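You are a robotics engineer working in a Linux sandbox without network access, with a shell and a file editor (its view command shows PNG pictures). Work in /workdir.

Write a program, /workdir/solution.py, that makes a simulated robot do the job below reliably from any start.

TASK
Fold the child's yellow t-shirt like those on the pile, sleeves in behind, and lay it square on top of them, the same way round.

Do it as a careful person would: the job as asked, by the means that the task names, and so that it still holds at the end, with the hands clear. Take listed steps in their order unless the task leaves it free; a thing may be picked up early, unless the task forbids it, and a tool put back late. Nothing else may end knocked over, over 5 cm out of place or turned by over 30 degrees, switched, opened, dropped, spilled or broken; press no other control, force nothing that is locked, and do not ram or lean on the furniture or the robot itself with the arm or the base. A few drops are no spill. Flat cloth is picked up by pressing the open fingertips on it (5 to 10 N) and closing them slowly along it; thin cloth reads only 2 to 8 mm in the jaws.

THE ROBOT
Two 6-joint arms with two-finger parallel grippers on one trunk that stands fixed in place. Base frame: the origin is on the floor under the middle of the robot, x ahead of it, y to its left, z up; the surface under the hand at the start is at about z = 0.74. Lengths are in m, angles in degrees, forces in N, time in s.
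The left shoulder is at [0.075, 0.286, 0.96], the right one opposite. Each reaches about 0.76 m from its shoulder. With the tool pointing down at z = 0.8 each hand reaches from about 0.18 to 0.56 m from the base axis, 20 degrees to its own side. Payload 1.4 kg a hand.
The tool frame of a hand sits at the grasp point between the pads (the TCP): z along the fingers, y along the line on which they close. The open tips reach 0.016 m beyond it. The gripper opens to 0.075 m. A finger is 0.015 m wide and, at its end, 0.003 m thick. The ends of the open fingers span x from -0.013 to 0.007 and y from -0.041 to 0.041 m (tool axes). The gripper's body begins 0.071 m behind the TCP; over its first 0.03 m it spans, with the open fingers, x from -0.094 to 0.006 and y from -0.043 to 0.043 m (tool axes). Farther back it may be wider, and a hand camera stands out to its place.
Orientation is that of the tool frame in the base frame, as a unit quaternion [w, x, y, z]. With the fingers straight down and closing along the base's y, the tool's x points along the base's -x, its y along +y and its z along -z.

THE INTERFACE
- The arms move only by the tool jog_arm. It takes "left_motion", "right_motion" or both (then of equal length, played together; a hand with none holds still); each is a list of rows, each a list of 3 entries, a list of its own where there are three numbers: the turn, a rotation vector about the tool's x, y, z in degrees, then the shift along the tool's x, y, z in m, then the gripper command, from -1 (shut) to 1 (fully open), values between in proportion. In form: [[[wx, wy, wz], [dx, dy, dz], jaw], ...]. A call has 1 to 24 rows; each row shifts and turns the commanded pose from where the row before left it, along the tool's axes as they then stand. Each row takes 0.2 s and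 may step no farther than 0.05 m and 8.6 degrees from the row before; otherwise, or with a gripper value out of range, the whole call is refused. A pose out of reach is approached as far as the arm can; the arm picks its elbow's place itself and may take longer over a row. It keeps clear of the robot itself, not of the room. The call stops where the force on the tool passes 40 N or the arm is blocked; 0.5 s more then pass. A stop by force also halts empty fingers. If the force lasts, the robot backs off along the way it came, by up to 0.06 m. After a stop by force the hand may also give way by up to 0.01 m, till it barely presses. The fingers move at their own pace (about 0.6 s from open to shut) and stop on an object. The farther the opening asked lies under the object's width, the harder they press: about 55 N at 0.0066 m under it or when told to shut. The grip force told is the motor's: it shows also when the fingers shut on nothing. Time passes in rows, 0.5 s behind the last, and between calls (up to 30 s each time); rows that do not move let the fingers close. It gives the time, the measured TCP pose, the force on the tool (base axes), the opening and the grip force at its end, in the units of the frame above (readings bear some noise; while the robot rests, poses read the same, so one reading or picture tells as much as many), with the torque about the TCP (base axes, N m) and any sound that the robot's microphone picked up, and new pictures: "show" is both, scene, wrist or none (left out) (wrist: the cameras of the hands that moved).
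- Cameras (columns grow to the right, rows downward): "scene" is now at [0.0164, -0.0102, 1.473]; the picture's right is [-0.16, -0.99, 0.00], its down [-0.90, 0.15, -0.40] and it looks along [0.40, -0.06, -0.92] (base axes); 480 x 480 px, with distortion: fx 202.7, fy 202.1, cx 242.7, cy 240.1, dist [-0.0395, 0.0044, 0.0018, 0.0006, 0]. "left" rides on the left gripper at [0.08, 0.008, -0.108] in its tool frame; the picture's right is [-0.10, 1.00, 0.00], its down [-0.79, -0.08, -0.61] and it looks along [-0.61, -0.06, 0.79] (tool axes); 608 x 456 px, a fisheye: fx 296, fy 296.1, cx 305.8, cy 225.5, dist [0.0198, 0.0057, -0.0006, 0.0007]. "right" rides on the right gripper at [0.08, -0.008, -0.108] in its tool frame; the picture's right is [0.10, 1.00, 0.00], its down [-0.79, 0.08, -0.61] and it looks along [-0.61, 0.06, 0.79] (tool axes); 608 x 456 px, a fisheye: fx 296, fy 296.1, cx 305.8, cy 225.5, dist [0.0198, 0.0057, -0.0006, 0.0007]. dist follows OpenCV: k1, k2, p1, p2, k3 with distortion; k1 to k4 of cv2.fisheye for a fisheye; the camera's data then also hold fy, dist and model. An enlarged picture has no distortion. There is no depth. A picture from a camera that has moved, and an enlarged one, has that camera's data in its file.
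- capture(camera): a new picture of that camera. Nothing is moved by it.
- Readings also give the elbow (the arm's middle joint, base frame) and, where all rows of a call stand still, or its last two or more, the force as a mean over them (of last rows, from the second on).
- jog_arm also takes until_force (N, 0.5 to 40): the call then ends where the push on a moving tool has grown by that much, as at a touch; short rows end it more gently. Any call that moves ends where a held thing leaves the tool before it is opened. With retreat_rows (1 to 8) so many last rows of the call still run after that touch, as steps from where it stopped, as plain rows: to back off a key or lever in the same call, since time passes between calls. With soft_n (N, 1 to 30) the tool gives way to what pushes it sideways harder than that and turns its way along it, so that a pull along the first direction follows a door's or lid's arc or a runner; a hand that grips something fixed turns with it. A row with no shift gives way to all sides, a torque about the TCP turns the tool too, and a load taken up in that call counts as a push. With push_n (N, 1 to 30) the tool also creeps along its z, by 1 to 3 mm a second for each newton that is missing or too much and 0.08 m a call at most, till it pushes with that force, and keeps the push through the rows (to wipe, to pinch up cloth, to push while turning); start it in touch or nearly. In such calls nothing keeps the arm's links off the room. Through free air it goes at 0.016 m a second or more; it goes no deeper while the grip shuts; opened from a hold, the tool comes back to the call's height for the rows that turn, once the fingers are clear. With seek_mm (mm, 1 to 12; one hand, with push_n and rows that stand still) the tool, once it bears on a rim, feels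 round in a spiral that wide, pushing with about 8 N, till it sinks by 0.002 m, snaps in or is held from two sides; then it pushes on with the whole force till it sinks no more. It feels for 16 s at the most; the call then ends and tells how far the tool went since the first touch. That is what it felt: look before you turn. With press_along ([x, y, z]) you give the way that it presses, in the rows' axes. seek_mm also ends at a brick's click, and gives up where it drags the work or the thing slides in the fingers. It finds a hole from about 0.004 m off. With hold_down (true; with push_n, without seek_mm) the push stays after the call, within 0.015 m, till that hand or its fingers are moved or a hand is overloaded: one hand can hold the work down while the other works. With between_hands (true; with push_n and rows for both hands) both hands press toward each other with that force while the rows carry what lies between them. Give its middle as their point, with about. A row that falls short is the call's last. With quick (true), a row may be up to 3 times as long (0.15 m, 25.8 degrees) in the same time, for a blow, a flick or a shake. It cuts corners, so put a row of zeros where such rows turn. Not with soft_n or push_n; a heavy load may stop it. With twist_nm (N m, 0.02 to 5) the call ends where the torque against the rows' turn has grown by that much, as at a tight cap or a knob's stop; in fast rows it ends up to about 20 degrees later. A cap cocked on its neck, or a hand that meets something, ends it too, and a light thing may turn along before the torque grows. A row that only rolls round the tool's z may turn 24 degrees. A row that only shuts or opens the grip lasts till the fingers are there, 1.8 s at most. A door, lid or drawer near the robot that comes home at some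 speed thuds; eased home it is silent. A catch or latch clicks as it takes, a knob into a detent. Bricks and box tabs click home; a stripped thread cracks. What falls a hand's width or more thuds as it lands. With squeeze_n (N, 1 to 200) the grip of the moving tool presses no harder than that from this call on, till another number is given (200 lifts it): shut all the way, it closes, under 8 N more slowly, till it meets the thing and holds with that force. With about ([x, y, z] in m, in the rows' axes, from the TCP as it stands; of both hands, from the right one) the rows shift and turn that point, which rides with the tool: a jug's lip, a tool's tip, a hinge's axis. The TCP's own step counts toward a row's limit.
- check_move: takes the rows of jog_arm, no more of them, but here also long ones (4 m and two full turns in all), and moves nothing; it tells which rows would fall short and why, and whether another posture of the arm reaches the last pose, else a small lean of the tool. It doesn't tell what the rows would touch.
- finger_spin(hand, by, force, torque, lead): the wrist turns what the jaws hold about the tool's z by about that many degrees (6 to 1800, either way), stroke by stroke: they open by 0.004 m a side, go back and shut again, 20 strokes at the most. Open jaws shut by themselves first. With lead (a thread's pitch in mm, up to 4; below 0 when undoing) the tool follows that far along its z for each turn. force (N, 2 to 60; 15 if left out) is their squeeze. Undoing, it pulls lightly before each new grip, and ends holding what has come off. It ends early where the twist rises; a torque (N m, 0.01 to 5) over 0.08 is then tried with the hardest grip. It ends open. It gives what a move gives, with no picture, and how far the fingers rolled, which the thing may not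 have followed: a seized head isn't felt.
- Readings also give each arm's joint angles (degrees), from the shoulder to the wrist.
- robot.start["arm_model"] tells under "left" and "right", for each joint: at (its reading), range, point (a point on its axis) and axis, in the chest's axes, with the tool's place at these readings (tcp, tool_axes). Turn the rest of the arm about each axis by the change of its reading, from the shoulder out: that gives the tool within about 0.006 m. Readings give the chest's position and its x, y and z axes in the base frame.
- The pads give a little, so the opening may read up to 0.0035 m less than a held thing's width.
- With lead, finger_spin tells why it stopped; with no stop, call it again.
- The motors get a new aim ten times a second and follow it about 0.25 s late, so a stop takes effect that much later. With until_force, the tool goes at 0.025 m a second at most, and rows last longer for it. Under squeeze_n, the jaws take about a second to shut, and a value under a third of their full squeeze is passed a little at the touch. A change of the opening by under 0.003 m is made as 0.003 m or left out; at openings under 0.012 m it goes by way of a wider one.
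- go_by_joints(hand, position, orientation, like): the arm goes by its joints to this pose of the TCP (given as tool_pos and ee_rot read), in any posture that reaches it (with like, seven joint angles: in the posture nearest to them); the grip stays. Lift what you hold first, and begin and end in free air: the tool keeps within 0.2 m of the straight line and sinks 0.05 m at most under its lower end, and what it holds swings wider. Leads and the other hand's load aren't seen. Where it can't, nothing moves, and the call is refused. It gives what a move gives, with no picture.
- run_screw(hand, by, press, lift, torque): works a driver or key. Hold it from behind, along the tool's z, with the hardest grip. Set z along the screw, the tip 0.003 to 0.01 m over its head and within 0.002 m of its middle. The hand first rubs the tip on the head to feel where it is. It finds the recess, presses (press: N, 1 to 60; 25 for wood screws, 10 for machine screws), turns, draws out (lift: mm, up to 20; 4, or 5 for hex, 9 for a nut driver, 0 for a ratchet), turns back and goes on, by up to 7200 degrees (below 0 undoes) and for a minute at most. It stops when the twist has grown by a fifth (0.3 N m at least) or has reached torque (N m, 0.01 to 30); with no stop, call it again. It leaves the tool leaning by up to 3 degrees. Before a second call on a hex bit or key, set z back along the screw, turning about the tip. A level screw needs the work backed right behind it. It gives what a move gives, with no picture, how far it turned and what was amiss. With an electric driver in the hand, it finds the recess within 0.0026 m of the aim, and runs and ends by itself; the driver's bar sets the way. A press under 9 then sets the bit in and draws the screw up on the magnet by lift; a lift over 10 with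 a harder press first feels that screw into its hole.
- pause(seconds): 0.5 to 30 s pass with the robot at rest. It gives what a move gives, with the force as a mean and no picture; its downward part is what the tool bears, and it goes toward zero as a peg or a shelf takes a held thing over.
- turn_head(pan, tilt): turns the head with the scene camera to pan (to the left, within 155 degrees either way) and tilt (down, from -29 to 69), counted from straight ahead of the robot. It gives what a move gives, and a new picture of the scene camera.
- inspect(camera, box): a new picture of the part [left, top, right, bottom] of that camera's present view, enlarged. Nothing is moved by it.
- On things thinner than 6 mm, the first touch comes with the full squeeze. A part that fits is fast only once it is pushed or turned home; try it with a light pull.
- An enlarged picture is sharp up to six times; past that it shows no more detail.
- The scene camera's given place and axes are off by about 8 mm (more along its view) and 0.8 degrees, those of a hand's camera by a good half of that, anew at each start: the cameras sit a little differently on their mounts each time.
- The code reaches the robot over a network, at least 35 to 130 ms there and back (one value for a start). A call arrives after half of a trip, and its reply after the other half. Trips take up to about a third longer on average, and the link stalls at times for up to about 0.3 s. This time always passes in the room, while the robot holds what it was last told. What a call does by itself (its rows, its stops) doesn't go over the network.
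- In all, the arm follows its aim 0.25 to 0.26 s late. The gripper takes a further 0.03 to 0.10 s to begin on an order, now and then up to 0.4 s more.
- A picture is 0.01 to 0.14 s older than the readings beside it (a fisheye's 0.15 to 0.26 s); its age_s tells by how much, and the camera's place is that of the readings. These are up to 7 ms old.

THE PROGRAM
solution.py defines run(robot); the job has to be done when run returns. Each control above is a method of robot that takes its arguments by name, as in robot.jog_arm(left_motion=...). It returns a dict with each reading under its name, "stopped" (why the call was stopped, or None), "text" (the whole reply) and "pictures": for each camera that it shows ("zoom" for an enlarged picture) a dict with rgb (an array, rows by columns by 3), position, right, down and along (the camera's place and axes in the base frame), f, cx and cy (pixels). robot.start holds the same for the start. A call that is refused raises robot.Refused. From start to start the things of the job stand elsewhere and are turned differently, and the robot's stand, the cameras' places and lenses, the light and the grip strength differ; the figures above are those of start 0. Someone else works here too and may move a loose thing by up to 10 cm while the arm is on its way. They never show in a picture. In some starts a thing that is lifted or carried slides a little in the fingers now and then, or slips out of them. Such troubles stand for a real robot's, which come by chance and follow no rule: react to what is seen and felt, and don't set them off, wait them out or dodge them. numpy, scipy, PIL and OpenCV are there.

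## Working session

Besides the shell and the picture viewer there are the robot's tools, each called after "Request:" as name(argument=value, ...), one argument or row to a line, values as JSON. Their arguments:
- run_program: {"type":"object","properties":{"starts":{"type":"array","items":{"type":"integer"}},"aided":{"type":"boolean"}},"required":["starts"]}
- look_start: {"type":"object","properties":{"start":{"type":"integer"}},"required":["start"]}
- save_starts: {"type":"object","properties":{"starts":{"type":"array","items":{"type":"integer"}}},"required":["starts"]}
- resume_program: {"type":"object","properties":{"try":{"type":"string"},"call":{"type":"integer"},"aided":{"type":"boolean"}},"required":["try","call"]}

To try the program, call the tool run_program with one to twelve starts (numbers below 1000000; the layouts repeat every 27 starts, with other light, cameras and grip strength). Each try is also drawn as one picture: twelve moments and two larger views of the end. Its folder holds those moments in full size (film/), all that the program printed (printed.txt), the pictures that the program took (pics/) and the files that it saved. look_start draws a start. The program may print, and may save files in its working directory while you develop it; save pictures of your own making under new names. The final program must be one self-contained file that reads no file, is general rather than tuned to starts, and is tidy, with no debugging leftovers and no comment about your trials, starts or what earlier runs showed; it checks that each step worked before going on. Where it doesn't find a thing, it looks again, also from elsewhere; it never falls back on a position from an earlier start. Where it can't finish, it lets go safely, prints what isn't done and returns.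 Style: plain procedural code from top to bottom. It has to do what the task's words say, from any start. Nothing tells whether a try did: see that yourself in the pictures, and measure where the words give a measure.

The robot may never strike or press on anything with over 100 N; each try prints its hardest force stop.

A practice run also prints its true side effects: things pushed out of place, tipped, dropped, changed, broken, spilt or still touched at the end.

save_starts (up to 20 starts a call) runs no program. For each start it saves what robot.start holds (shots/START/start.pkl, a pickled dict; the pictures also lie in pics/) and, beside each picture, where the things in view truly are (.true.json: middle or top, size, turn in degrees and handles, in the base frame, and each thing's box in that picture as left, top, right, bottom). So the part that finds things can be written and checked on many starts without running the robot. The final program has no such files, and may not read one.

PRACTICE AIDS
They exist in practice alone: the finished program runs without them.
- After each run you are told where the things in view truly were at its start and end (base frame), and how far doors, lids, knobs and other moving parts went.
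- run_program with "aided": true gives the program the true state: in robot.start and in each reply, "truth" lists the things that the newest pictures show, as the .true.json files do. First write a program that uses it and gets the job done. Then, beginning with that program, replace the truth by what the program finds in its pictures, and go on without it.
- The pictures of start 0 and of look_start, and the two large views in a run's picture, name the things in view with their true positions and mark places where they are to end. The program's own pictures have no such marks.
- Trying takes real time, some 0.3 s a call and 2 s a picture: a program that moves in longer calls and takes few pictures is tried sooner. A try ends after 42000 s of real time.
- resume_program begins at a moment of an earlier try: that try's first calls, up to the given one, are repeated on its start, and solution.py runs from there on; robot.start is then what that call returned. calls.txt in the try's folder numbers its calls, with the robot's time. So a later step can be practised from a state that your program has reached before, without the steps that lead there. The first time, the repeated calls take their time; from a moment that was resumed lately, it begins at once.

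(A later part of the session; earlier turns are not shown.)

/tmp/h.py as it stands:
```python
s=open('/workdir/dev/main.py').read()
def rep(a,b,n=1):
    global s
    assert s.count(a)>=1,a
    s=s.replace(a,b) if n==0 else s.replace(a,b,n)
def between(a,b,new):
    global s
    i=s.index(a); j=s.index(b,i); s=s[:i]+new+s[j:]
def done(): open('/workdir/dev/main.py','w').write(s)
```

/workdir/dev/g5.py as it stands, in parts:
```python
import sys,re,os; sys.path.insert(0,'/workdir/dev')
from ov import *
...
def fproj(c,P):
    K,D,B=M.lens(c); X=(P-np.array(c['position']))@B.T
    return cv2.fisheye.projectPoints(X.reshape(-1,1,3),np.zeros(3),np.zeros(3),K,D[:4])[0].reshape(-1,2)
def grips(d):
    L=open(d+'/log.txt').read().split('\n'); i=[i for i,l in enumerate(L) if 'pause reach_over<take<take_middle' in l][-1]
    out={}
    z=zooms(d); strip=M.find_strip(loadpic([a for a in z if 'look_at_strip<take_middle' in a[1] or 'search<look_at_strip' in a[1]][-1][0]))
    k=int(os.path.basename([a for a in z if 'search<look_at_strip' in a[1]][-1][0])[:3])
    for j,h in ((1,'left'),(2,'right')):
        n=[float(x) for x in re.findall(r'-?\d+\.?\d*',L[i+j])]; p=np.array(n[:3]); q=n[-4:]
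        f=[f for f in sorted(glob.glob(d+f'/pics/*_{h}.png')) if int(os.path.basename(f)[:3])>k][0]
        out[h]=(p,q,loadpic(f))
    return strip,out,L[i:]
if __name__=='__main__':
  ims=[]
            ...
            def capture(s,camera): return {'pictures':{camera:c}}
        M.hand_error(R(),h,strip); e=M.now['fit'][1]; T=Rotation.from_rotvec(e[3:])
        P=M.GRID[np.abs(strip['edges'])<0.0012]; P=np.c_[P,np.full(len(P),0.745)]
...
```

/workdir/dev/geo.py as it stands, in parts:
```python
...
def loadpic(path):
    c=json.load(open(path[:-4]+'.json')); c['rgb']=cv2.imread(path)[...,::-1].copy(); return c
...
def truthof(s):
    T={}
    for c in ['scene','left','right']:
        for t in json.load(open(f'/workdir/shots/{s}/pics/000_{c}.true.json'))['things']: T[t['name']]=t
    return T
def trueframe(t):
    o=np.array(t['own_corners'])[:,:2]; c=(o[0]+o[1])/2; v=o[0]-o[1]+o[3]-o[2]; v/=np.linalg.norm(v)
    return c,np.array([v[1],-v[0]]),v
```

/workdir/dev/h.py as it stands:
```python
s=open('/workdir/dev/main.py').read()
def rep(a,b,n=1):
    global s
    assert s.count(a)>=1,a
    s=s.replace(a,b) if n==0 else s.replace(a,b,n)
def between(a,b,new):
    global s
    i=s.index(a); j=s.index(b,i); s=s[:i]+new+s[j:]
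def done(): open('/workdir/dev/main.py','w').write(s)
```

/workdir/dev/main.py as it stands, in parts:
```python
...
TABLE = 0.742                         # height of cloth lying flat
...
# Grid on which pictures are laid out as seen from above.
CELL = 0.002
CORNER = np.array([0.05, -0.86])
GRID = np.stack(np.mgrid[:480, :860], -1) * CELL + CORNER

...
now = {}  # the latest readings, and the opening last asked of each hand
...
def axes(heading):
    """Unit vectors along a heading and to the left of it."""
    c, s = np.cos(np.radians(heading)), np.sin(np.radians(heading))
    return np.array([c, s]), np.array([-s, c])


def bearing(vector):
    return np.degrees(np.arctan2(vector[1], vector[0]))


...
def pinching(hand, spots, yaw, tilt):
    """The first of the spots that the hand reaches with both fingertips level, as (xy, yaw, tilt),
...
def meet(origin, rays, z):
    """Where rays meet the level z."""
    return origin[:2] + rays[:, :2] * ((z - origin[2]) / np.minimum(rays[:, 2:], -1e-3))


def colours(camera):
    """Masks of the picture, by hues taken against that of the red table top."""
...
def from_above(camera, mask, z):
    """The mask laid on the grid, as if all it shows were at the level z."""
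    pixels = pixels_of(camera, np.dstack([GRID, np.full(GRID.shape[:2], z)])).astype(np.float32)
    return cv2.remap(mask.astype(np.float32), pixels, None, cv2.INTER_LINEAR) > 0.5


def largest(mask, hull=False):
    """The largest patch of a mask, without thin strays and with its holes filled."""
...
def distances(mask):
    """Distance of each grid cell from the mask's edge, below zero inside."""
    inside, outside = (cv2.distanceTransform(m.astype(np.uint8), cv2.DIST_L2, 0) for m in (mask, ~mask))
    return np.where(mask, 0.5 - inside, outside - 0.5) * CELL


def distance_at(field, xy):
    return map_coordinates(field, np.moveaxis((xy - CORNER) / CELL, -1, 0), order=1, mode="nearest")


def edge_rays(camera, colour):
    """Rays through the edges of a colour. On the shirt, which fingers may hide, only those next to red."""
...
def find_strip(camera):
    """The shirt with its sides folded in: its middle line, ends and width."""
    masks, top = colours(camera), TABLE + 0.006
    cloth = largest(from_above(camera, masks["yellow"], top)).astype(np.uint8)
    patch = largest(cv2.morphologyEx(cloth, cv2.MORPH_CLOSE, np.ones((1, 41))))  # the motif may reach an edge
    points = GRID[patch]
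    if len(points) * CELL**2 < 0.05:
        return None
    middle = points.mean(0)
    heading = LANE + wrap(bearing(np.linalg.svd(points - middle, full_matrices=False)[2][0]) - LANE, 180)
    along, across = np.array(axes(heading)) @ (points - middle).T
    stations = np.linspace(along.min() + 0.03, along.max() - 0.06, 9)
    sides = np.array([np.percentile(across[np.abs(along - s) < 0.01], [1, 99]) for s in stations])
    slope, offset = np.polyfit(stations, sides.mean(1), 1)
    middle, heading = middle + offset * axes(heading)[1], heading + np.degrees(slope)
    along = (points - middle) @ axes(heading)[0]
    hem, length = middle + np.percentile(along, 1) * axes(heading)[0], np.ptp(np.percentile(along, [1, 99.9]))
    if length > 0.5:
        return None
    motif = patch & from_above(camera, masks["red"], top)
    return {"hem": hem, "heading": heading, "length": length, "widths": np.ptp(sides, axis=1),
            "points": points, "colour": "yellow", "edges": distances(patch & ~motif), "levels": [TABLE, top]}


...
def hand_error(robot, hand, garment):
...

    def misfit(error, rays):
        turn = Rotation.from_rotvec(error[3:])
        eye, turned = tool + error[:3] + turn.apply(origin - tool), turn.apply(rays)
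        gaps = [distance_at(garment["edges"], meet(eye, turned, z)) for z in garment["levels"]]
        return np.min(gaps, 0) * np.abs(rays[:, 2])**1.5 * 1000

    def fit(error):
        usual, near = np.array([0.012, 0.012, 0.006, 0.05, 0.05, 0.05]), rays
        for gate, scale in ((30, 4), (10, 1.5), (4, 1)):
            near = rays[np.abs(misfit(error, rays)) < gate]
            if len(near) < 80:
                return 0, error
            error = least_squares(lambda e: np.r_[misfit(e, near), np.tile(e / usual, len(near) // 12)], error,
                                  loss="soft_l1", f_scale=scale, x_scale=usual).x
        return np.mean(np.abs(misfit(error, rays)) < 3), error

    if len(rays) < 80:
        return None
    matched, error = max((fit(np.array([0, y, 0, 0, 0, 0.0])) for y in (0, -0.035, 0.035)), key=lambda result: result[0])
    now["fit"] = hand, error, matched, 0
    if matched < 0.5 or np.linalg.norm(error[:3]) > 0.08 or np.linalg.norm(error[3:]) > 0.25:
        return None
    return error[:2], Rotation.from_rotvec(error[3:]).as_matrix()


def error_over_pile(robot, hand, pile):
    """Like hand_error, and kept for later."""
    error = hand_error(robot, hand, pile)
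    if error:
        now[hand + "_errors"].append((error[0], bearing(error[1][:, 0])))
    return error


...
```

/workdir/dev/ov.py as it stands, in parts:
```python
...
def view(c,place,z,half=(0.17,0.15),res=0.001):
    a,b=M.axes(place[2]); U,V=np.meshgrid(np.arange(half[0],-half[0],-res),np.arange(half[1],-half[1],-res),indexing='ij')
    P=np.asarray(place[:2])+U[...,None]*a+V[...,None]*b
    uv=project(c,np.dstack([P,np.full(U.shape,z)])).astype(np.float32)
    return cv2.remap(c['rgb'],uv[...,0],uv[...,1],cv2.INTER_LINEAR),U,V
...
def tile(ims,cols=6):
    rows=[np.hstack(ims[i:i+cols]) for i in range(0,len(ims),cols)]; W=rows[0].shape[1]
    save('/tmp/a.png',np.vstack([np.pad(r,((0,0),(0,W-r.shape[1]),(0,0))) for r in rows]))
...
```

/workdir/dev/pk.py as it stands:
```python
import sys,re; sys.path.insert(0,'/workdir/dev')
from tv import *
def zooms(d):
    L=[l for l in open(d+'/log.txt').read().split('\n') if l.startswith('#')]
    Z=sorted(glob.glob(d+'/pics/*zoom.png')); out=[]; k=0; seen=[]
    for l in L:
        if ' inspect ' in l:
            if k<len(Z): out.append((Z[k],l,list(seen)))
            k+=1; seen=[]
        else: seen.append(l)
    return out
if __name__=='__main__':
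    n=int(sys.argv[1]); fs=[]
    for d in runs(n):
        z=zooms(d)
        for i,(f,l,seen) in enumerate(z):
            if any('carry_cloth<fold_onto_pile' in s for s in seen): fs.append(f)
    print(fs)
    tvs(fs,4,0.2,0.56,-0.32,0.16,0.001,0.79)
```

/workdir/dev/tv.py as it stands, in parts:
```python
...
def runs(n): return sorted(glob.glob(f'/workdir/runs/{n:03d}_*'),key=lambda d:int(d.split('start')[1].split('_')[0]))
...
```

View /tmp/a.png

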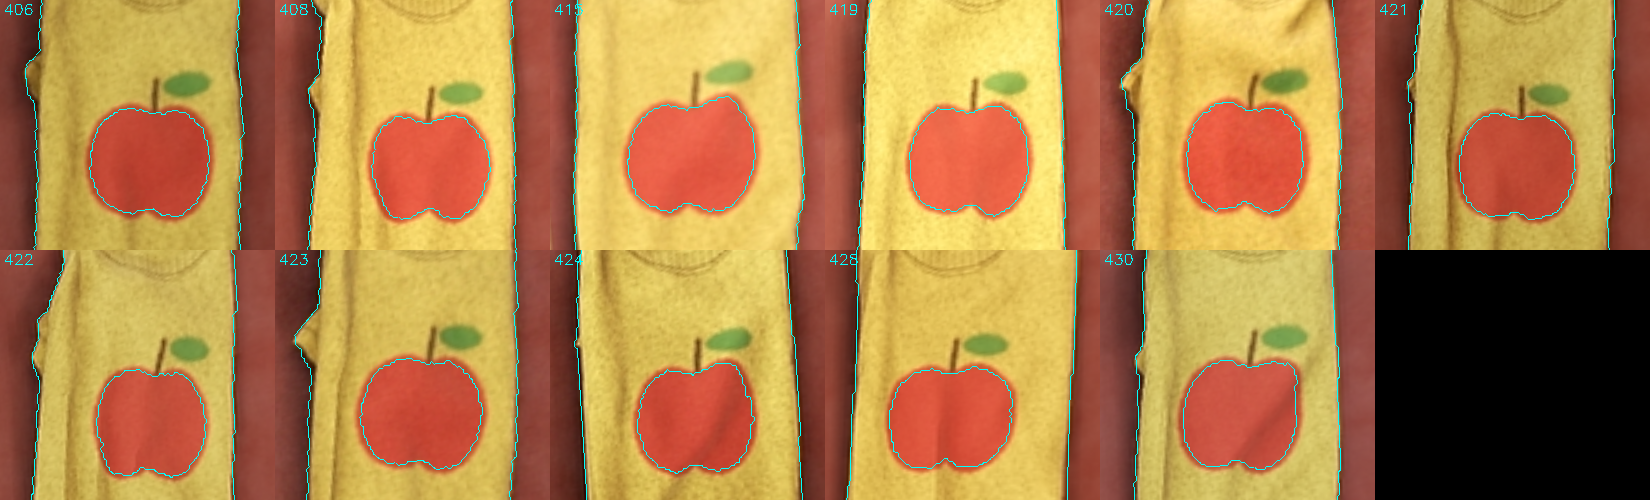

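```bash
cd /workdir; cat > dev/g7.py <<'E'
import sys; sys.path.insert(0,'/workdir/dev')
from g5 import *
from scipy.optimize import least_squares
def stripof(d):
    z=zooms(d); c=loadpic([a for a in z if 'search<look_at_strip' in a[1]][-1][0]); s=M.find_strip(c)
    patch=np.zeros(M.GRID.shape[:2],bool); ij=np.round((s['points']-M.CORNER)/M.CELL).astype(int); patch[ij[:,0],ij[:,1]]=True
    motif=M.largest(patch&M.from_above(c,M.colours(c)['red'],0.748))
    s['outer']=M.distances(patch)+0.001; s['motif']=M.distances(motif)-0.002; s['cam']=np.array(c['position']); s['apple']=M.GRID[motif].mean(0)
    return s
def newfit(c,tool,s,W=1.0):
    origin,rays=np.array(c['position']),M.edge_rays(c,'yellow')
    def misfit(e,rays):
        turn=Rotation.from_rotvec(e[3:6]); eye,t=tool+e[:3]+turn.apply(origin-tool),turn.apply(rays)
        outer=np.min([M.distance_at(s['outer'],M.meet(eye,t,z)) for z in s['levels']],0)
        zm=0.752+e[6]; xy=M.meet(eye,t,zm); xy=xy+(xy-s['cam'][:2])*(zm-0.748)/(s['cam'][2]-zm)
        mot=M.distance_at(s['motif'],xy)
        return np.where(np.abs(mot)<np.abs(outer),mot,outer)*np.abs(rays[:,2])**1.5*1000
    def fit(e):
        usual=np.array([0.012,0.012,0.006,0.05,0.05,0.05,0.006])
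        for gate,scale in ((30,4),(10,1.5),(4,1)):
            near=rays[np.abs(misfit(e,rays))<gate]
            if len(near)<80: return 0,e
            e=least_squares(lambda e:np.r_[misfit(e,near),np.tile(e/usual,len(near)//12)],e,loss='soft_l1',f_scale=scale,x_scale=usual).x
        if abs(e[2])>0.04: return 0,e
        return np.mean(np.abs(misfit(e,rays))<2),e
    return max((fit(np.array([0,y,0,0,0,0,0.])) for y in (0,-0.035,0.035)),key=lambda r:r[0])
def draw(c,p,e,s,txt):
    T=Rotation.from_rotvec(e[3:6]); im=c['rgb'].copy()
    P=M.GRID[np.abs(s['outer'])<0.0011]; P=np.c_[P,np.full(len(P),0.745)]
    zm=0.752+e[6]; Q=M.GRID[np.abs(s['motif'])<0.0011]; Q=Q-(Q-s['cam'][:2])*(zm-0.748)/(s['cam'][2]-0.748); Q=np.c_[Q,np.full(len(Q),zm)]
    for u,v in fproj(c,T.inv().apply(np.r_[P,Q]-p-e[:3])+p):
        if 0<=u<608 and 0<=v<456: im[int(v),int(u)]=(0,255,255)
    cv2.putText(im,txt,(3,300),0,0.6,(255,255,255),1); return im[:310]
if __name__=='__main__':
  ims=[]
  for d in runs(int(sys.argv[1])):
    if len(sys.argv)>2 and d[-3:] not in sys.argv[2:]: continue
    try: _,G,L=grips(d)
    except Exception: continue
    s=stripof(d); al,ac=M.axes(s['heading']); t=d[-3:]
    logged={h:[float(x) for x in re.findall(r'-?\d+\.?\d*',[l for l in L if 'hand_error' in l and h in l][0])] for h in M.HANDS}
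    # readings before and after the press
    idx=[i for i,l in enumerate(L) if 'pinch<take<take_middle' in l]
    rd=lambda l:np.array([float(x) for x in re.findall(r'-?\d+\.?\d*',l)[:3]])
    res={}
    for k,(h,(p,q,c)) in enumerate(G.items()):
        m,e=newfit(c,p,s); old=np.array(logged[h][:3])/1000
        pre,post=rd(L[idx[0]+1+k]),rd(L[idx[1]+1+k])
        res[h]=((e[:2]-old[:2])@al*1000,(e[:2]-old[:2])@ac*1000,(post-pre)[:2]@al*1000)
        t+=f" {h[0]}: m {m:.2f} zm {e[6]*1000:+3.0f} dz {e[2]*1000:+3.0f} d(al,ac) {res[h][0]:+3.0f} {res[h][1]:+3.0f} slide {res[h][2]:+3.0f} |"
        ims.append(draw(c,p,e,s,f"{d[-3:]} {h} {(e[:3]*1000).round()} {np.degrees(e[3:6]).round(1)}"))
    tr=[float(l.split()[-1]) for l in L if '> trailing' in l]
    print(t,f"skew(l-r) fit {res['left'][0]-res['right'][0]:+.0f} slide {res['left'][2]-res['right'][2]:+.0f} trailing",(np.array(tr)*1000).round(),'n',len(idx))
  tile(ims[:12],3)
E
python3 dev/g7.py 43; python3 dev/ov.py 43 | cut -c1-170;  python3 dev/g7.py 43 408 421 428 415 420 424 >/dev/null
```

```text
406 l: m 0.81 zm  -3 dz -10 d(al,ac)  -1  -1 slide  -1 | r: m 1.00 zm  +6 dz -11 d(al,ac) +24  -1 slide +12 | skew(l-r) fit -24 slide -14 trailing [18.  8.] n 2
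408 l: m 0.91 zm  -1 dz -12 d(al,ac)  -0  +1 slide  -2 | r: m 1.00 zm  +4 dz  -8 d(al,ac) +12  -0 slide +15 | skew(l-r) fit -12 slide -17 trailing [19. 28.] n 2
415 l: m 0.96 zm  -6 dz  +1 d(al,ac)  +2  +1 slide  +0 | r: m 0.96 zm  +3 dz  -3 d(al,ac) +18  -2 slide +17 | skew(l-r) fit -16 slide -17 trailing [20.  1.] n 2
419 l: m 0.88 zm  -6 dz  -3 d(al,ac)  -2  +0 slide  +0 | r: m 1.00 zm  +3 dz  -4 d(al,ac) +20  -3 slide +15 | skew(l-r) fit -22 slide -14 trailing [14.  0.] n 2
420 l: m 0.82 zm  -1 dz  -2 d(al,ac)  -5  +3 slide  -1 | r: m 0.98 zm  +4 dz -14 d(al,ac) +26  +0 slide +11 | skew(l-r) fit -32 slide -12 trailing [ 7. -4.] n 2
421 l: m 0.94 zm  -4 dz  -7 d(al,ac)  -8  +3 slide  -1 | r: m 0.98 zm  +9 dz -11 d(al,ac)  -6  +5 slide +10 | skew(l-r) fit -2 slide -12 trailing [-10.  15.] n 2
422 l: m 0.86 zm  +0 dz -10 d(al,ac)  -6  +3 slide  -1 | r: m 0.93 zm  +5 dz  -4 d(al,ac) +16  -1 slide +19 | skew(l-r) fit -22 slide -19 trailing [13.  3.] n 2
423 l: m 0.87 zm  -2 dz  -3 d(al,ac)  -2  +2 slide  +0 | r: m 0.94 zm  +9 dz  -5 d(al,ac) +22  -0 slide +14 | skew(l-r) fit -25 slide -14 trailing [17. -3.] n 2
424 l: m 0.86 zm  -2 dz  -4 d(al,ac)  -3  +4 slide  -2 | r: m 0.96 zm  +4 dz -10 d(al,ac)  +6  +9 slide +10 | skew(l-r) fit -9 slide -11 trailing [62. -5.] n 2
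428 l: m 0.88 zm  -5 dz  +5 d(al,ac)  +0  -2 slide  -4 | r: m 0.99 zm  +5 dz -11 d(al,ac)  +4  +1 slide  +6 | skew(l-r) fit -4 slide -10 trailing [10. 11.] n 2
430 l: m 0.72 zm  -4 dz  -7 d(al,ac)  -1  +3 slide  -1 | r: m 0.99 zm  +2 dz  -1 d(al,ac) +17  -4 slide +13 | skew(l-r) fit -17 slide -14 trailing [12.  3.] n 2
406 strip hd +0 hem u 180 v -2 | u -115..120 v 106..-88 L 235 W 194 fold l/r -115 -64 sides@fold [ 81. -87.] @sh [101. -84.] apple v -15
408 strip hd +6 hem u 179 v +4 | u -104..123 v 123..-86 L 227 W 209 fold l/r -104 -84 sides@fold [ 94. -76.] @sh [122. -83.] apple v -12
415 strip hd -0 hem u 182 v +3 | u -116..131 v 106..-107 L 247 W 213 fold l/r -104 -116 sides@fold [  90. -102.] @sh [ 101. -106.] apple v -8
419 strip hd -0 hem u 177 v -5 | u -113..118 v 105..-92 L 231 W 197 fold l/r -113 -107 sides@fold [ 74. -92.] @sh [102. -90.] apple v -17
420 strip hd -4 hem u 184 v -4 | u -114..111 v 107..-95 L 225 W 202 fold l/r -113 -110 sides@fold [ 82. -88.] @sh [105. -94.] apple v -4
421 strip hd -5 hem u 172 v -4 | u -114..131 v 120..-80 L 245 W 200 fold l/r -114 -97 sides@fold [ 91. -79.] @sh [119. -75.] apple v -4
422 strip hd +2 hem u 174 v -2 | u -106..110 v 102..-96 L 216 W 198 fold l/r -106 -100 sides@fold [ 84. -83.] @sh [101. -95.] apple v -17
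423 strip hd -2 hem u 171 v -10 | u -116..113 v 104..-103 L 229 W 207 fold l/r -107 -116 sides@fold [ 82. -86.] @sh [ 102. -101.] apple v -6
424 strip hd -4 hem u 175 v -11 | u -122..111 v 123..-107 L 233 W 230 fold l/r -107 -120 sides@fold [ 94. -95.] @sh [ 102. -106.] apple v -3
428 strip hd -1 hem u 177 v +4 | u -133..117 v 99..-121 L 250 W 220 fold l/r -99 -132 sides@fold [  98. -112.] @sh [  92. -119.] apple v 17
430 strip hd -3 hem u 193 v -7 | u -118..115 v 94..-94 L 233 W 188 fold l/r -114 -60 sides@fold [ 64. -94.] @sh [ 93. -87.] apple v -25
```

View /tmp/a.png

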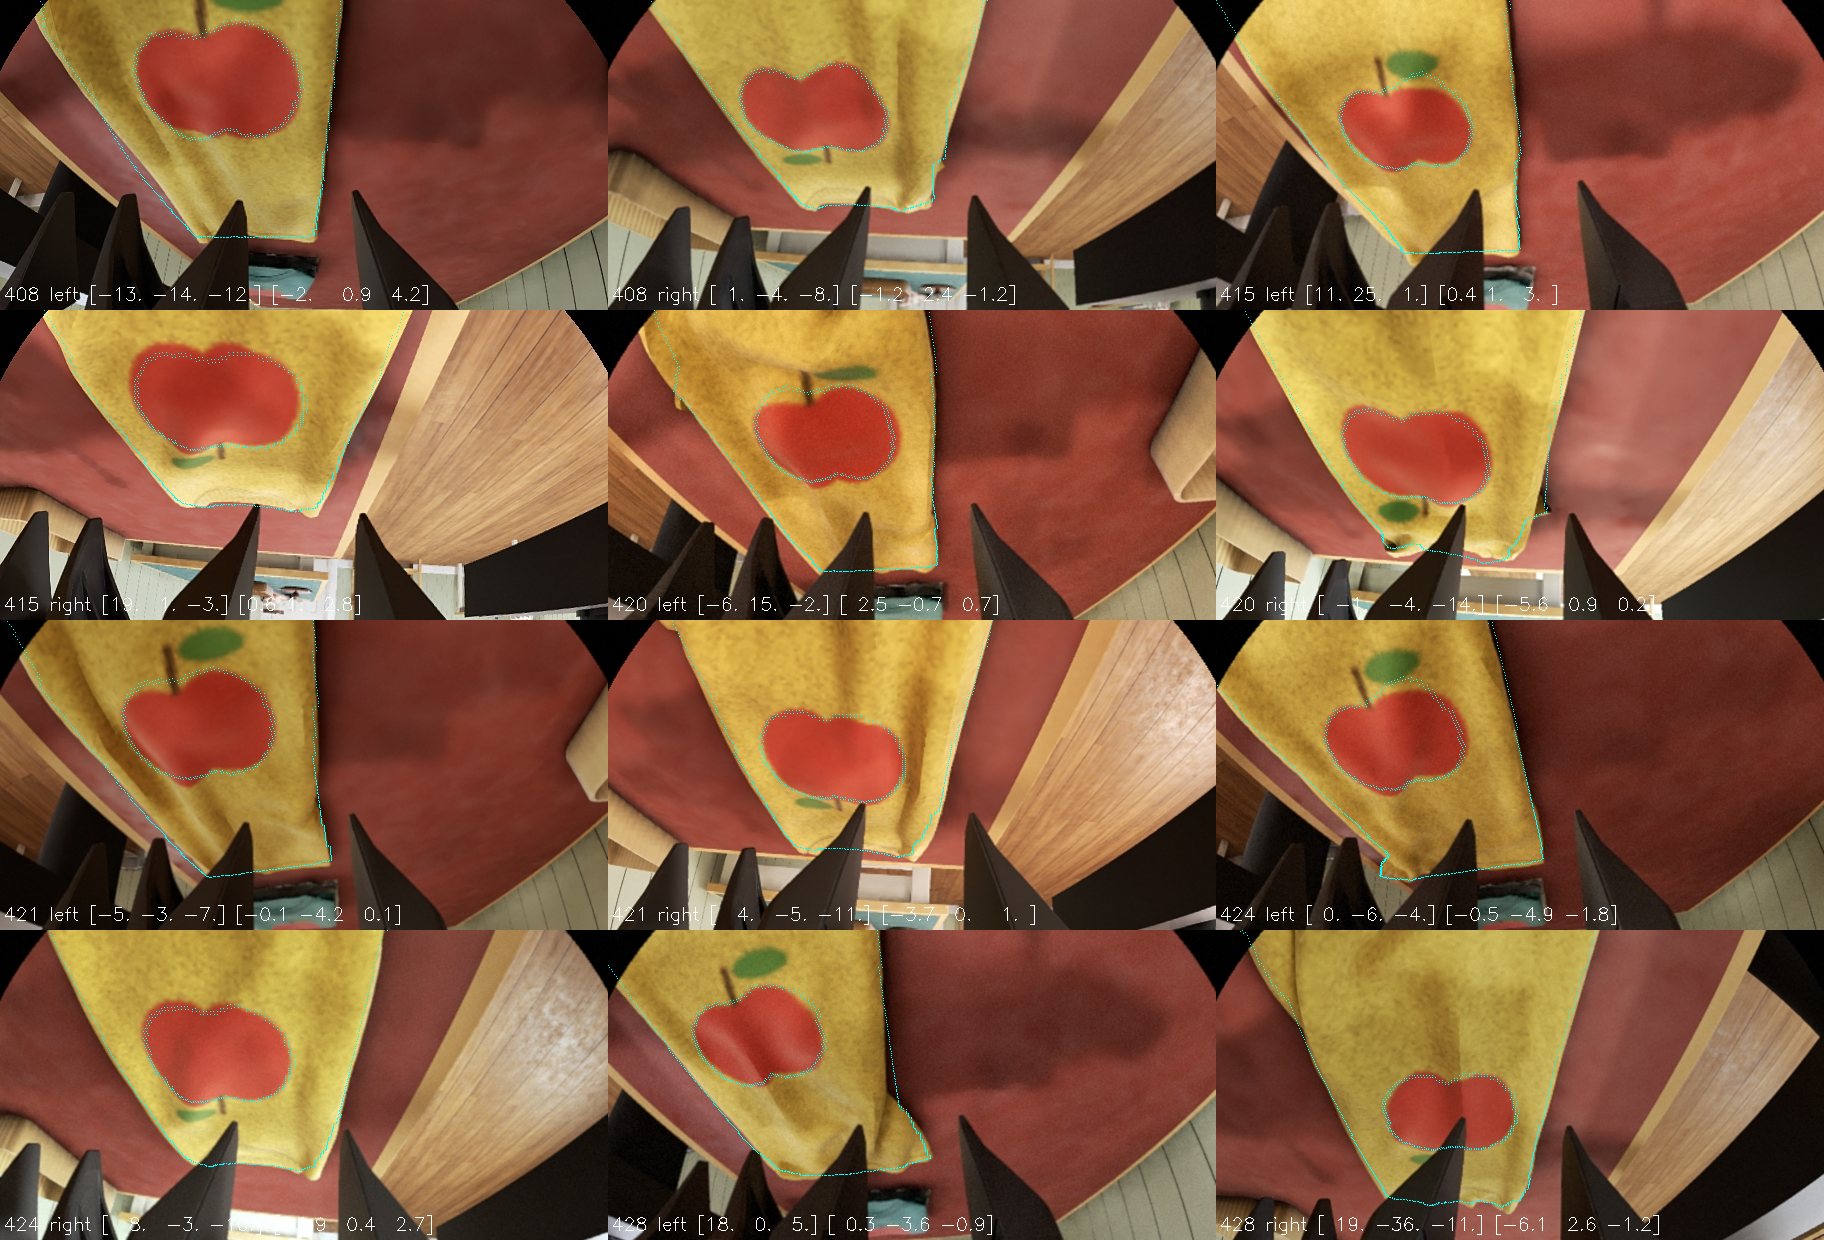

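```bash
cd /workdir; cat > dev/g8.py <<'E'
import sys; sys.path.insert(0,'/workdir/dev')
from g7 import *
from multiprocessing import Pool
def one(a):
    n,d=a
    try: _,G,L=grips(d); s=stripof(d)
    except Exception: return None
    logged={h:[float(x) for x in re.findall(r'-?\d+\.?\d*',[l for l in L if 'hand_error' in l and h in l][0])] for h in M.HANDS}
    t=f"{d[-3:]} run{n}"
    for h,(p,q,c) in G.items():
        m,e=newfit(c,p,s); t+=f" | {h[0]} old {logged[h][0]:+3.0f} {logged[h][1]:+3.0f} new {e[0]*1000:+3.0f} {e[1]*1000:+3.0f} {e[2]*1000:+3.0f} r {np.degrees(e[3]):+.1f} {np.degrees(e[4]):+.1f} {np.degrees(e[5]):+.1f} zm {e[6]*1000:+3.0f} m {m:.2f}"
    return t
if __name__=='__main__':
    with Pool(4) as P: print('\n'.join(sorted(x for x in P.map(one,[(n,d) for n in (41,42,43) for d in runs(n)]) if x)))
E
nproc; OMP_NUM_THREADS=1 python3 dev/g8.py
```

```text
2
406 run41 | l old  +2  +2 new  -0 -12  -8 r -1.7 -0.3 -2.4 zm  -2 m 0.83 | r old  -2 -34 new  +1  -6  -7 r -3.1 +3.4 -2.3 zm +13 m 1.00
406 run42 | l old  +8 -12 new  +5 -10 -21 r -0.9 +4.2 -1.4 zm  -5 m 0.68 | r old  -1 -40 new  +2 -22  -9 r -2.2 +3.7 -2.7 zm  +5 m 0.98
406 run43 | l old  -1 -13 new  +0 -14 -10 r +1.3 +0.6 -1.0 zm  -3 m 0.81 | r old  -2 -44 new  +2 -21 -11 r -2.3 +3.1 -1.5 zm  +6 m 1.00
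408 run41 | l old -13  +3 new -12 -11 -11 r -1.7 +2.1 +4.5 zm  +1 m 0.89 | r old  +2 -33 new  +2  -8  -6 r -1.2 +2.5 -0.8 zm  +7 m 0.99
408 run42 | l old -15  -7 new -11  -8 -12 r -3.1 +1.6 +4.2 zm  -4 m 0.79 | r old  +2 -35 new  +3  -6  -6 r -1.3 +2.7 -0.5 zm  +6 m 0.96
408 run43 | l old -12 -14 new -13 -14 -12 r -2.0 +0.9 +4.2 zm  -1 m 0.91 | r old  +0 -16 new  +1  -4  -8 r -1.2 +2.4 -1.2 zm  +4 m 1.00
410 run41 | l old  +8  +0 new +10  -1  -8 r +1.0 +0.8 -1.8 zm  -1 m 0.82 | r old +18  -2 new +19  -4  -4 r +0.5 +2.2 -0.6 zm  +1 m 0.93
410 run42 | l old +12  +1 new +10  +1  -5 r +0.4 -0.3 -1.7 zm  -2 m 0.80 | r old +14  -0 new +15  -3  -6 r +1.5 +0.5 +0.1 zm  +3 m 0.98
412 run41 | l old +10 +22 new  +8 +21  -3 r -2.5 +1.8 +2.9 zm  -2 m 0.78 | r old +13 -25 new +11  -3 -11 r -4.3 +0.6 -0.3 zm +10 m 0.96
412 run42 | l old  +4 +24 new +11 +28  -3 r -2.9 +1.7 +2.4 zm  -8 m 0.78 | r old +12 -25 new +14  -6 -11 r -4.4 +1.6 -0.2 zm  +5 m 0.94
415 run43 | l old +11 +23 new +11 +25  +1 r +0.4 +1.0 +3.0 zm  -6 m 0.96 | r old +15 -17 new +19  +1  -3 r +0.6 +1.0 +2.8 zm  +3 m 0.96
416 run41 | l old -13  +2 new -12  -4  -4 r -0.2 +4.1 -0.2 zm  -2 m 0.87 | r old -11  +2 new -10  -6  +3 r -0.7 +1.8 +0.6 zm +12 m 0.95
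416 run42 | l old -12  -4 new -20  -4  -6 r -0.7 +1.2 +0.7 zm  -2 m 0.84 | r old -12 -42 new -12 -13  -3 r +0.2 +0.1 +0.7 zm  +5 m 0.97
417 run41 | l old  +4  +7 new  +2  +4  +4 r +0.8 +2.8 +2.4 zm  -0 m 0.66 | r old  +6 -46 new  +7 -26 -13 r -5.9 +0.5 -0.5 zm  +5 m 0.99
417 run42 | l old  +4  +9 new  +2  +9  +5 r +0.3 +2.7 +4.0 zm  -2 m 0.83 | r old  +8 -48 new  +8 -24 -13 r -4.3 +0.1 +0.7 zm  +7 m 0.98
419 run41 | l old  +8  +1 new  +9  -0  -3 r -3.0 -2.1 -0.3 zm  -3 m 0.88 | r old  -2 -17 new  +1  +0  -4 r -0.5 +0.7 -2.0 zm  +4 m 0.99
419 run42 | l old +11  -1 new  +9  -1  -2 r -2.0 -1.9 -1.3 zm  -5 m 0.69 | r old  -3 -19 new  +0  -3  -2 r -1.1 +1.4 -2.5 zm  +3 m 0.99
419 run43 | l old +10  +4 new +10  +2  -3 r -3.0 -2.2 -0.8 zm  -6 m 0.88 | r old  -0 -20 new  +4  -1  -4 r -0.2 +1.9 -1.2 zm  +3 m 1.00
420 run43 | l old  -2 +20 new  -6 +15  -2 r +2.5 -0.7 +0.7 zm  -1 m 0.82 | r old  -3 -30 new  -1  -4 -14 r -5.6 +0.9 +0.2 zm  +4 m 0.98
421 run41 | l old  -2  +1 new  -2  +2 -12 r -0.8 -1.8 +1.1 zm  -4 m 0.90 | r old  +8  -7 new  +6  -5 -12 r -3.3 +0.7 +1.1 zm  +6 m 0.94
421 run42 | l old  -5  +3 new  -6  -1  -2 r +1.3 -4.5 +0.0 zm  -1 m 0.86 | r old +11 -15 new  +5  -7 -10 r -2.7 +1.3 +0.5 zm  +7 m 0.99
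421 run43 | l old  -1  +5 new  -5  -3  -7 r -0.1 -4.2 +0.1 zm  -4 m 0.94 | r old  +9  +1 new  +4  -5 -11 r -3.7 +0.0 +1.0 zm  +9 m 0.98
422 run43 | l old -22  +4 new -26  -2 -10 r -1.0 -0.2 -0.5 zm  +0 m 0.86 | r old -22 -16 new -20  -0  -4 r +0.2 +2.5 -1.7 zm  +5 m 0.93
423 run41 | l old +12 +17 new +13 +10  -5 r -1.6 +1.1 -1.4 zm  +1 m 0.70 | r old  +8 -45 new +12 -23  -7 r -0.6 -0.6 +1.0 zm  +6 m 0.91
423 run42 | l old +19 +12 new +14  +1  -7 r -0.5 +1.5 -2.8 zm  -3 m 0.77 | r old +15 -45 new +14 -18  -8 r -3.1 -0.2 +0.2 zm  +4 m 0.97
423 run43 | l old +13  +7 new +11  +5  -3 r -0.2 -0.3 -1.4 zm  -2 m 0.87 | r old +10 -36 new +12 -14  -5 r -2.3 +0.0 +0.2 zm  +9 m 0.94
424 run43 | l old  +4  -3 new  +0  -6  -4 r -0.5 -4.9 -1.8 zm  -2 m 0.86 | r old +17 -10 new  +8  -3 -10 r -1.9 +0.4 +2.7 zm  +4 m 0.96
425 run41 | l old +15  -5 new +21  -3 -13 r +0.3 +1.6 -2.8 zm  -5 m 0.84 | r old +29 -29 new +23 -28 -13 r -6.1 +0.7 +0.8 zm  +8 m 0.99
425 run42 | l old +16  -2 new +14  -5  -2 r +1.8 -1.3 -2.8 zm  -0 m 0.75 | r old +27 -59 new +25 -29 -11 r -6.1 +1.1 +1.5 zm +12 m 0.99
428 run41 | l old +16  +8 new +17  +4  +4 r +0.0 -2.8 -0.4 zm  -3 m 0.81 | r old +16 -48 new +14 -30 -14 r -4.6 +0.8 +0.4 zm +18 m 0.87
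428 run42 | l old +20  +7 new +17  +6  +7 r +0.6 -3.8 +0.7 zm  -4 m 0.84 | r old +16 -43 new +18 -34 -10 r -8.1 +1.9 -0.7 zm +10 m 0.94
428 run43 | l old +16  -0 new +18  +0  +5 r +0.3 -3.6 -0.9 zm  -5 m 0.88 | r old +20 -40 new +19 -36 -11 r -6.1 +2.6 -1.2 zm  +5 m 0.99
430 run43 | l old  +1 +10 new  -2  +9  -7 r +0.7 +2.4 -0.9 zm  -4 m 0.72 | r old -11 -19 new  -7  -3  -1 r -1.5 +1.5 +0.8 zm  +2 m 0.99
431 run41 | l old  +0  +2 new  +1  +2  -1 r +1.7 -2.8 -1.3 zm  -4 m 0.87 | r old  +5 -34 new  +3  -4  -2 r -1.2 -1.5 +2.3 zm  +9 m 0.95
431 run42 | l old  -5  +3 new  -4  +2  -2 r +1.1 -4.3 -2.2 zm  -4 m 0.83 | r old  +5 -26 new  +7  -6  -1 r -2.0 -0.4 +2.0 zm  +5 m 0.97
```

```bash
cd /workdir; cp dev/main.py dev/main_043.py; python3 - <<'E'
exec(open('/workdir/dev/h.py').read())
rep('''    motif = patch & from_above(camera, masks["red"], top)
    return {"hem": hem, "heading": heading, "length": length, "widths": np.ptp(sides, axis=1),
            "points": points, "colour": "yellow", "edges": distances(patch & ~motif), "levels": [TABLE, top]}
''','''    motif = largest(patch & from_above(camera, masks["red"], top))
    return {"hem": hem, "heading": heading, "length": length, "widths": np.ptp(sides, axis=1), "points": points,
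            "colour": "yellow", "edges": distances(patch) + BLUR / 2, "motif": distances(motif) - BLUR, "levels": [TABLE, top]}
''')
rep('''CELL = 0.002
''','''CELL = 0.002
BLUR = 0.002  # by which yellow spreads over red in the scene camera
''')
between('''    def misfit(error, rays):
        turn = Rotation.from_rotvec(error[3:])''','''def error_over_pile''','''    def misfit(error, rays):
        turn = Rotation.from_rotvec(error[3:6])
        eye, turned = tool + error[:3] + turn.apply(origin - tool), turn.apply(rays)
        gaps = np.min([distance_at(garment["edges"], meet(eye, turned, z)) for z in garment["levels"]], 0)
        if "motif" in garment:  # it lies on top of the folds, at a height that is found with the rest
            level, head = garment["levels"][-1], np.array(now["scene"]["position"])
            xy = meet(eye, turned, level + 0.004 + error[6])
            inner = distance_at(garment["motif"], xy + (xy - head[:2]) * (0.004 + error[6]) / (head[2] - level))
            gaps = np.where(np.abs(inner) < np.abs(gaps), inner, gaps)
        return gaps * np.abs(rays[:, 2])**1.5 * 1000

    def fit(error):
        usual = np.array([0.012, 0.012, 0.006, 0.05, 0.05, 0.05, 0.006])
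        for gate, scale in ((30, 4), (10, 1.5), (4, 1)):
            near = rays[np.abs(misfit(error, rays)) < gate]
            if len(near) < 80:
                return 0, error
            error = least_squares(lambda e: np.r_[misfit(e, near), np.tile(e / usual, len(near) // 12)], error,
                                  loss="soft_l1", f_scale=scale, x_scale=usual).x
        plausible = np.linalg.norm(error[:3]) < 0.08 and abs(error[2]) < 0.045 and np.linalg.norm(error[3:6]) < 0.25
        return plausible * np.mean(np.abs(misfit(error, rays)) < 3), error

    if len(rays) < 80:
        return None
    matched, error = max((fit(np.r_[0, y, np.zeros(5)]) for y in (0, -0.035, 0.035)), key=lambda result: result[0])
    now["fit"] = hand, error[:6], matched, 0
    return (error[:2], Rotation.from_rotvec(error[3:6]).as_matrix()) if matched > 0.5 else None


''')
done()
E
cat dev/g3.py; python3 dev/g3.py; grep -h "hand_error" tries/*04[123]*/log.txt 2>/dev/null | head -3; ls; ls -d */ | head
```

```text
import sys,os; sys.path.insert(0,'/workdir/dev')
import numpy as np, main as M
from geo import truthof,trueframe
for n in list(range(0,27))+list(range(405,432)):
    c,u,v=trueframe(truthof(n)['yellow t-shirt']); hd=M.bearing(u); a,b=M.axes(hd)
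    far=[c+(0.39-0.01*i)*a+0.09*b for i in range(9)]; near=[c+(0.035+0.005*i)*a+0.086*b for i in range(4)]
    xy,yaw,t=M.pinching('left',far,hd,33); x2,y2,t2=M.pinching('right',near,hd,0)
    print(n,c.round(3),round(hd),'L u',round((xy-c)@a,3),round(yaw-hd),t,'R',round((x2-c)@a,3),round(y2-hd),t2, end='   |   ' if n%2==0 else '\n')
0 [ 0.168 -0.06 ] 0 L u 0.39 0 33 R 0.035 0 -9   |   1 [0.22  0.041] -2 L u 0.39 0 33 R 0.035 0 -9
2 [ 0.268 -0.004] -3 L u 0.39 0 41 R 0.035 0 -1   |   3 [ 0.256 -0.02 ] 1 L u 0.39 0 35 R 0.035 0 -1
4 [ 0.19  -0.006] -1 L u 0.39 0 33 R 0.035 0 -9   |   5 [ 0.208 -0.029] 4 L u 0.39 0 33 R 0.035 0 -9
6 [ 0.23  -0.012] 1 L u 0.39 0 33 R 0.035 0 -9   |   7 [ 0.234 -0.048] 0 L u 0.39 0 35 R 0.035 0 -7
8 [0.22  0.026] 4 L u 0.39 0 33 R 0.035 0 -9   |   9 [0.198 0.018] 2 L u 0.39 0 33 R 0.035 0 -9
10 [0.325 0.088] 2 L u 0.39 0 43 R 0.035 0 25   |   11 [ 0.212 -0.126] 1 L u 0.39 0 41 R 0.035 0 -9
12 [ 0.188 -0.038] -5 L u 0.39 0 33 R 0.035 0 -9   |   13 [ 0.279 -0.008] -2 L u 0.39 0 43 R 0.035 0 -1
14 [0.212 0.078] -2 L u 0.39 0 33 R 0.035 -10 -9   |   15 [ 0.258 -0.132] 0 L u 0.37 -20 43 R 0.035 0 -1
16 [ 0.264 -0.104] 0 L u 0.38 -20 43 R 0.035 0 -1   |   17 [ 0.278 -0.088] -5 L u 0.35 -10 43 R 0.035 0 -1
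18 [ 0.281 -0.104] -2 L u 0.35 -10 43 R 0.035 0 -1   |   19 [0.246 0.078] 1 L u 0.39 0 33 R 0.035 -20 -1
20 [ 0.204 -0.068] 0 L u 0.39 0 33 R 0.035 0 -9   |   21 [ 0.19  -0.036] 4 L u 0.39 0 33 R 0.035 0 -9
22 [ 0.215 -0.063] -3 L u 0.39 0 35 R 0.035 0 -9   |   23 [0.252 0.104] -2 L u 0.39 0 33 R 0.035 40 15
24 [ 0.178 -0.027] 1 L u 0.39 0 33 R 0.035 0 -9   |   25 [0.218 0.042] -2 L u 0.39 0 33 R 0.035 0 -9
26 [ 0.184 -0.078] 1 L u 0.39 0 33 R 0.035 0 -9   |   405 [ 0.168 -0.06 ] 0 L u 0.39 0 33 R 0.035 0 -9
406 [0.22  0.041] -2 L u 0.39 0 33 R 0.035 0 -9   |   407 [ 0.268 -0.004] -3 L u 0.39 0 41 R 0.035 0 -1
408 [ 0.256 -0.02 ] 1 L u 0.39 0 35 R 0.035 0 -1   |   409 [ 0.19  -0.006] -1 L u 0.39 0 33 R 0.035 0 -9
410 [ 0.207 -0.029] 4 L u 0.39 0 33 R 0.035 0 -9   |   411 [ 0.23  -0.012] 1 L u 0.39 0 33 R 0.035 0 -9
412 [ 0.234 -0.048] 0 L u 0.39 0 35 R 0.035 0 -7   |   413 [0.22  0.026] 4 L u 0.39 0 33 R 0.035 0 -9
414 [0.198 0.018] 2 L u 0.39 0 33 R 0.035 0 -9   |   415 [0.325 0.088] 2 L u 0.39 0 43 R 0.035 0 25
416 [ 0.212 -0.126] 1 L u 0.39 0 41 R 0.035 0 -9   |   417 [ 0.188 -0.038] -5 L u 0.39 0 33 R 0.035 0 -9
418 [ 0.279 -0.008] -2 L u 0.39 0 43 R 0.035 0 -1   |   419 [0.212 0.078] -2 L u 0.39 0 33 R 0.035 -10 -9
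420 [ 0.258 -0.132] 0 L u 0.37 -20 43 R 0.035 0 -1   |   421 [ 0.264 -0.104] 0 L u 0.38 -20 43 R 0.035 0 -1
422 [ 0.278 -0.088] -5 L u 0.35 -10 43 R 0.035 0 -1   |   423 [ 0.281 -0.104] -2 L u 0.35 -10 43 R 0.035 0 -1
424 [0.246 0.078] 1 L u 0.39 0 33 R 0.035 -20 -1   |   425 [ 0.204 -0.068] 0 L u 0.39 0 33 R 0.035 0 -9
426 [ 0.19  -0.036] 4 L u 0.39 0 33 R 0.035 0 -9   |   427 [ 0.215 -0.063] -3 L u 0.39 0 35 R 0.035 0 -9
428 [0.252 0.104] -2 L u 0.39 0 33 R 0.035 40 15   |   429 [ 0.178 -0.027] 1 L u 0.39 0 33 R 0.035 0 -9
430 [0.218 0.042] -2 L u 0.39 0 33 R 0.035 0 -9   |   431 [ 0.184 -0.078] 1 L u 0.39 0 33 R 0.035 0 -9
__pycache__
dev
pics
runs
shots
solution.py
start0
tools_list.py
__pycache__/
dev/
pics/
runs/
shots/
start0/
```

```bash
cd /workdir; cat dev/geo.py | head -30; cat dev/mk.py; cat > dev/g9.py <<'E'
import sys,os; sys.path.insert(0,'/workdir/dev')
import numpy as np, main as M
from geo import truthof,trueframe
for n in range(27):
    tr=truthof(n); c,u,v=trueframe(tr['yellow t-shirt']); hd=M.bearing(u); a,b=M.axes(hd)
    near=c+0.035*a+0.086*b; out=[]
    for ang in (-72,-90):
      for m in (0.02,0.035):
        for d in np.arange(0,0.15,0.01):
            try: _,y,t=M.pinching('right',[near+d*M.axes(hd+ang)[0]+[0,m]],hd,0)
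            except M.Unfinished: continue
            if abs(y-hd)<1: break
        out.append((round(d,2),t))
    if out[1][0]>0:
        k=[k for k in tr if k!='yellow t-shirt' and 'shirt' in k]
        print(n,c.round(3),round(hd),out,'sleeve',(c+0.30*a-0.215*b).round(2),[ (tr[x].get('middle') or tr[x].get('top'),tr[x].get('turn')) for x in k][:1])
E
python3 dev/g9.py; python3 - <<'E'
import sys; sys.path.insert(0,'/workdir/dev')
from geo import *
print(truthof(23))
E
```

```text
import numpy as np, cv2, pickle, json
def project(cam, P):
    P=np.asarray(P,float); d=P-np.asarray(cam['position'])
    x,y,z=d@np.asarray(cam['right']),d@np.asarray(cam['down']),d@np.asarray(cam['along'])
    k=cam.get('dist'); fy=cam.get('fy',cam['f'])
    if cam.get('model')=='fisheye':
        r=np.hypot(x,y)+1e-12; t=np.arctan2(r,z)
        s=t*(1+k[0]*t**2+k[1]*t**4+k[2]*t**6+k[3]*t**8)/r
        a,b=x*s,y*s
    else:
        z=np.maximum(z,1e-6); a,b=x/z,y/z
        if k is not None:
            r2=a*a+b*b; g=1+k[0]*r2+k[1]*r2**2+k[4]*r2**3
            a,b=a*g+2*k[2]*a*b+k[3]*(r2+2*a*a), b*g+k[2]*(r2+2*b*b)+2*k[3]*a*b
    return np.stack([cam['cx']+cam['f']*a,cam['cy']+fy*b],-1)
def topview(cam,z=0.742,x0=0.05,x1=1.05,y0=-0.85,y1=0.85,res=0.002):
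    xs=np.arange(x1,x0,-res); ys=np.arange(y1,y0,-res)
    X,Y=np.meshgrid(xs,ys,indexing='ij')
    uv=project(cam,np.stack([X,Y,np.full_like(X,z)],-1)).astype(np.float32)
    return cv2.remap(cam['rgb'],uv[...,0],uv[...,1],cv2.INTER_LINEAR)
def grid(im,x1,y1,res,step=0.1):
    im=im.copy()
    for x in np.arange(-1,1.5,step):
        r=int(round((x1-x)/res))
        if 0<=r<im.shape[0]:
            im[r,::4]=255; cv2.putText(im,f'{x:.2f}',(0,r),0,0.35,(255,255,255))
    for y in np.arange(-1,1.5,step):
        c=int(round((y1-y)/res))
        if 0<=c<im.shape[1]:
            im[::4,c]=255; cv2.putText(im,f'{y:.2f}',(c,10),0,0.35,(255,255,255))
import sys,pickle,glob
sig={}
for f in glob.glob('shots/*/start.pkl'):
    d=pickle.load(open(f,'rb')); sig[tuple(d['left_tool_pos'][:2]+d['right_tool_pos'][:2])]=int(f.split('/')[1])
src=''.join(open(f).read() for f in sys.argv[1:])
src+=f"\nSIG={sig}\ndef which(robot):\n    d=robot.start; k=np.array(d['left_tool_pos'][:2]+d['right_tool_pos'][:2])\n    return min((np.abs(np.array(a)-k).sum(),b) for a,b in SIG.items())[1]\n"
open('solution.py','w').write(src)
1 [0.22  0.041] -2 [(np.float64(0.01), -9), (np.float64(0.03), -9), (np.float64(0.01), -9), (np.float64(0.02), -9)] sleeve [ 0.51 -0.18] [(None, None)]
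8 [0.22  0.026] 4 [(np.float64(0.0), -9), (np.float64(0.02), -9), (np.float64(0.0), -9), (np.float64(0.01), -9)] sleeve [ 0.53 -0.17] [(None, None)]
10 [0.325 0.088] 2 [(np.float64(0.01), 31), (np.float64(0.02), 33), (np.float64(0.02), 27), (np.float64(0.04), 25)] sleeve [ 0.63 -0.11] [(None, None)]
14 [0.212 0.078] -2 [(np.float64(0.05), -9), (np.float64(0.07), -7), (np.float64(0.04), -9), (np.float64(0.05), -9)] sleeve [ 0.51 -0.15] [(None, None)]
19 [0.246 0.078] 1 [(np.float64(0.04), 3), (np.float64(0.05), 5), (np.float64(0.05), -3), (np.float64(0.06), -3)] sleeve [ 0.55 -0.13] [(None, None)]
23 [0.252 0.104] -2 [(np.float64(0.06), 7), (np.float64(0.07), 9), (np.float64(0.06), 1), (np.float64(0.08), -1)] sleeve [ 0.55 -0.12] [(None, None)]
25 [0.218 0.042] -2 [(np.float64(0.01), -9), (np.float64(0.03), -9), (np.float64(0.01), -9), (np.float64(0.02), -9)] sleeve [ 0.51 -0.18] [(None, None)]
{'yellow t-shirt': {'name': 'yellow t-shirt', 'centre': [0.484, 0.096, 0.742], 'corners': [[0.247, -0.062, 0.742], [0.59, -0.16, 0.743], [0.607, 0.344, 0.743], [0.258, 0.27, 0.742]], 'top_z': 0.748, 'own_corners': [[0.258, 0.27, 0.742], [0.247, -0.062, 0.742], [0.59, -0.16, 0.743], [0.607, 0.344, 0.743]], 'lies_open': 1.0, 'neck': [0.687, 0.089, 0.742], 'box': [230, 93, 547, 349]}, 'folded teal t-shirt': {'name': 'folded teal t-shirt', 'centre': [0.366, -0.262, 0.771], 'size': [0.189, 0.229, 0.021], 'yaw': -80.0, 'tilt': 0, 'foot_top_z': [0.761, 0.782], 'box': [66, 85, 214, 255]}, 'folded white t-shirt': {'name': 'folded white t-shirt', 'centre': [0.377, -0.25, 0.75], 'size': [0.189, 0.229, 0.021], 'yaw': -83.0, 'tilt': 0, 'foot_top_z': [0.738, 0.762], 'box': [171, 91, 221, 208]}}
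```

```bash
cd /workdir; python3 - <<'E'
import sys; sys.path.insert(0,'/workdir/dev')
from ov import *
ims=[]
for d in runs(43):
    if d[-3:] in ('415','419','424','428'):
        c=loadpic(zooms(d)[0][0]); im,_,_=view(c,[0.42,-0.15,0],0.745,half=(0.35,0.6),res=0.002); ims.append(im)
tile(ims,2)
E
```

```text
(no output)
```

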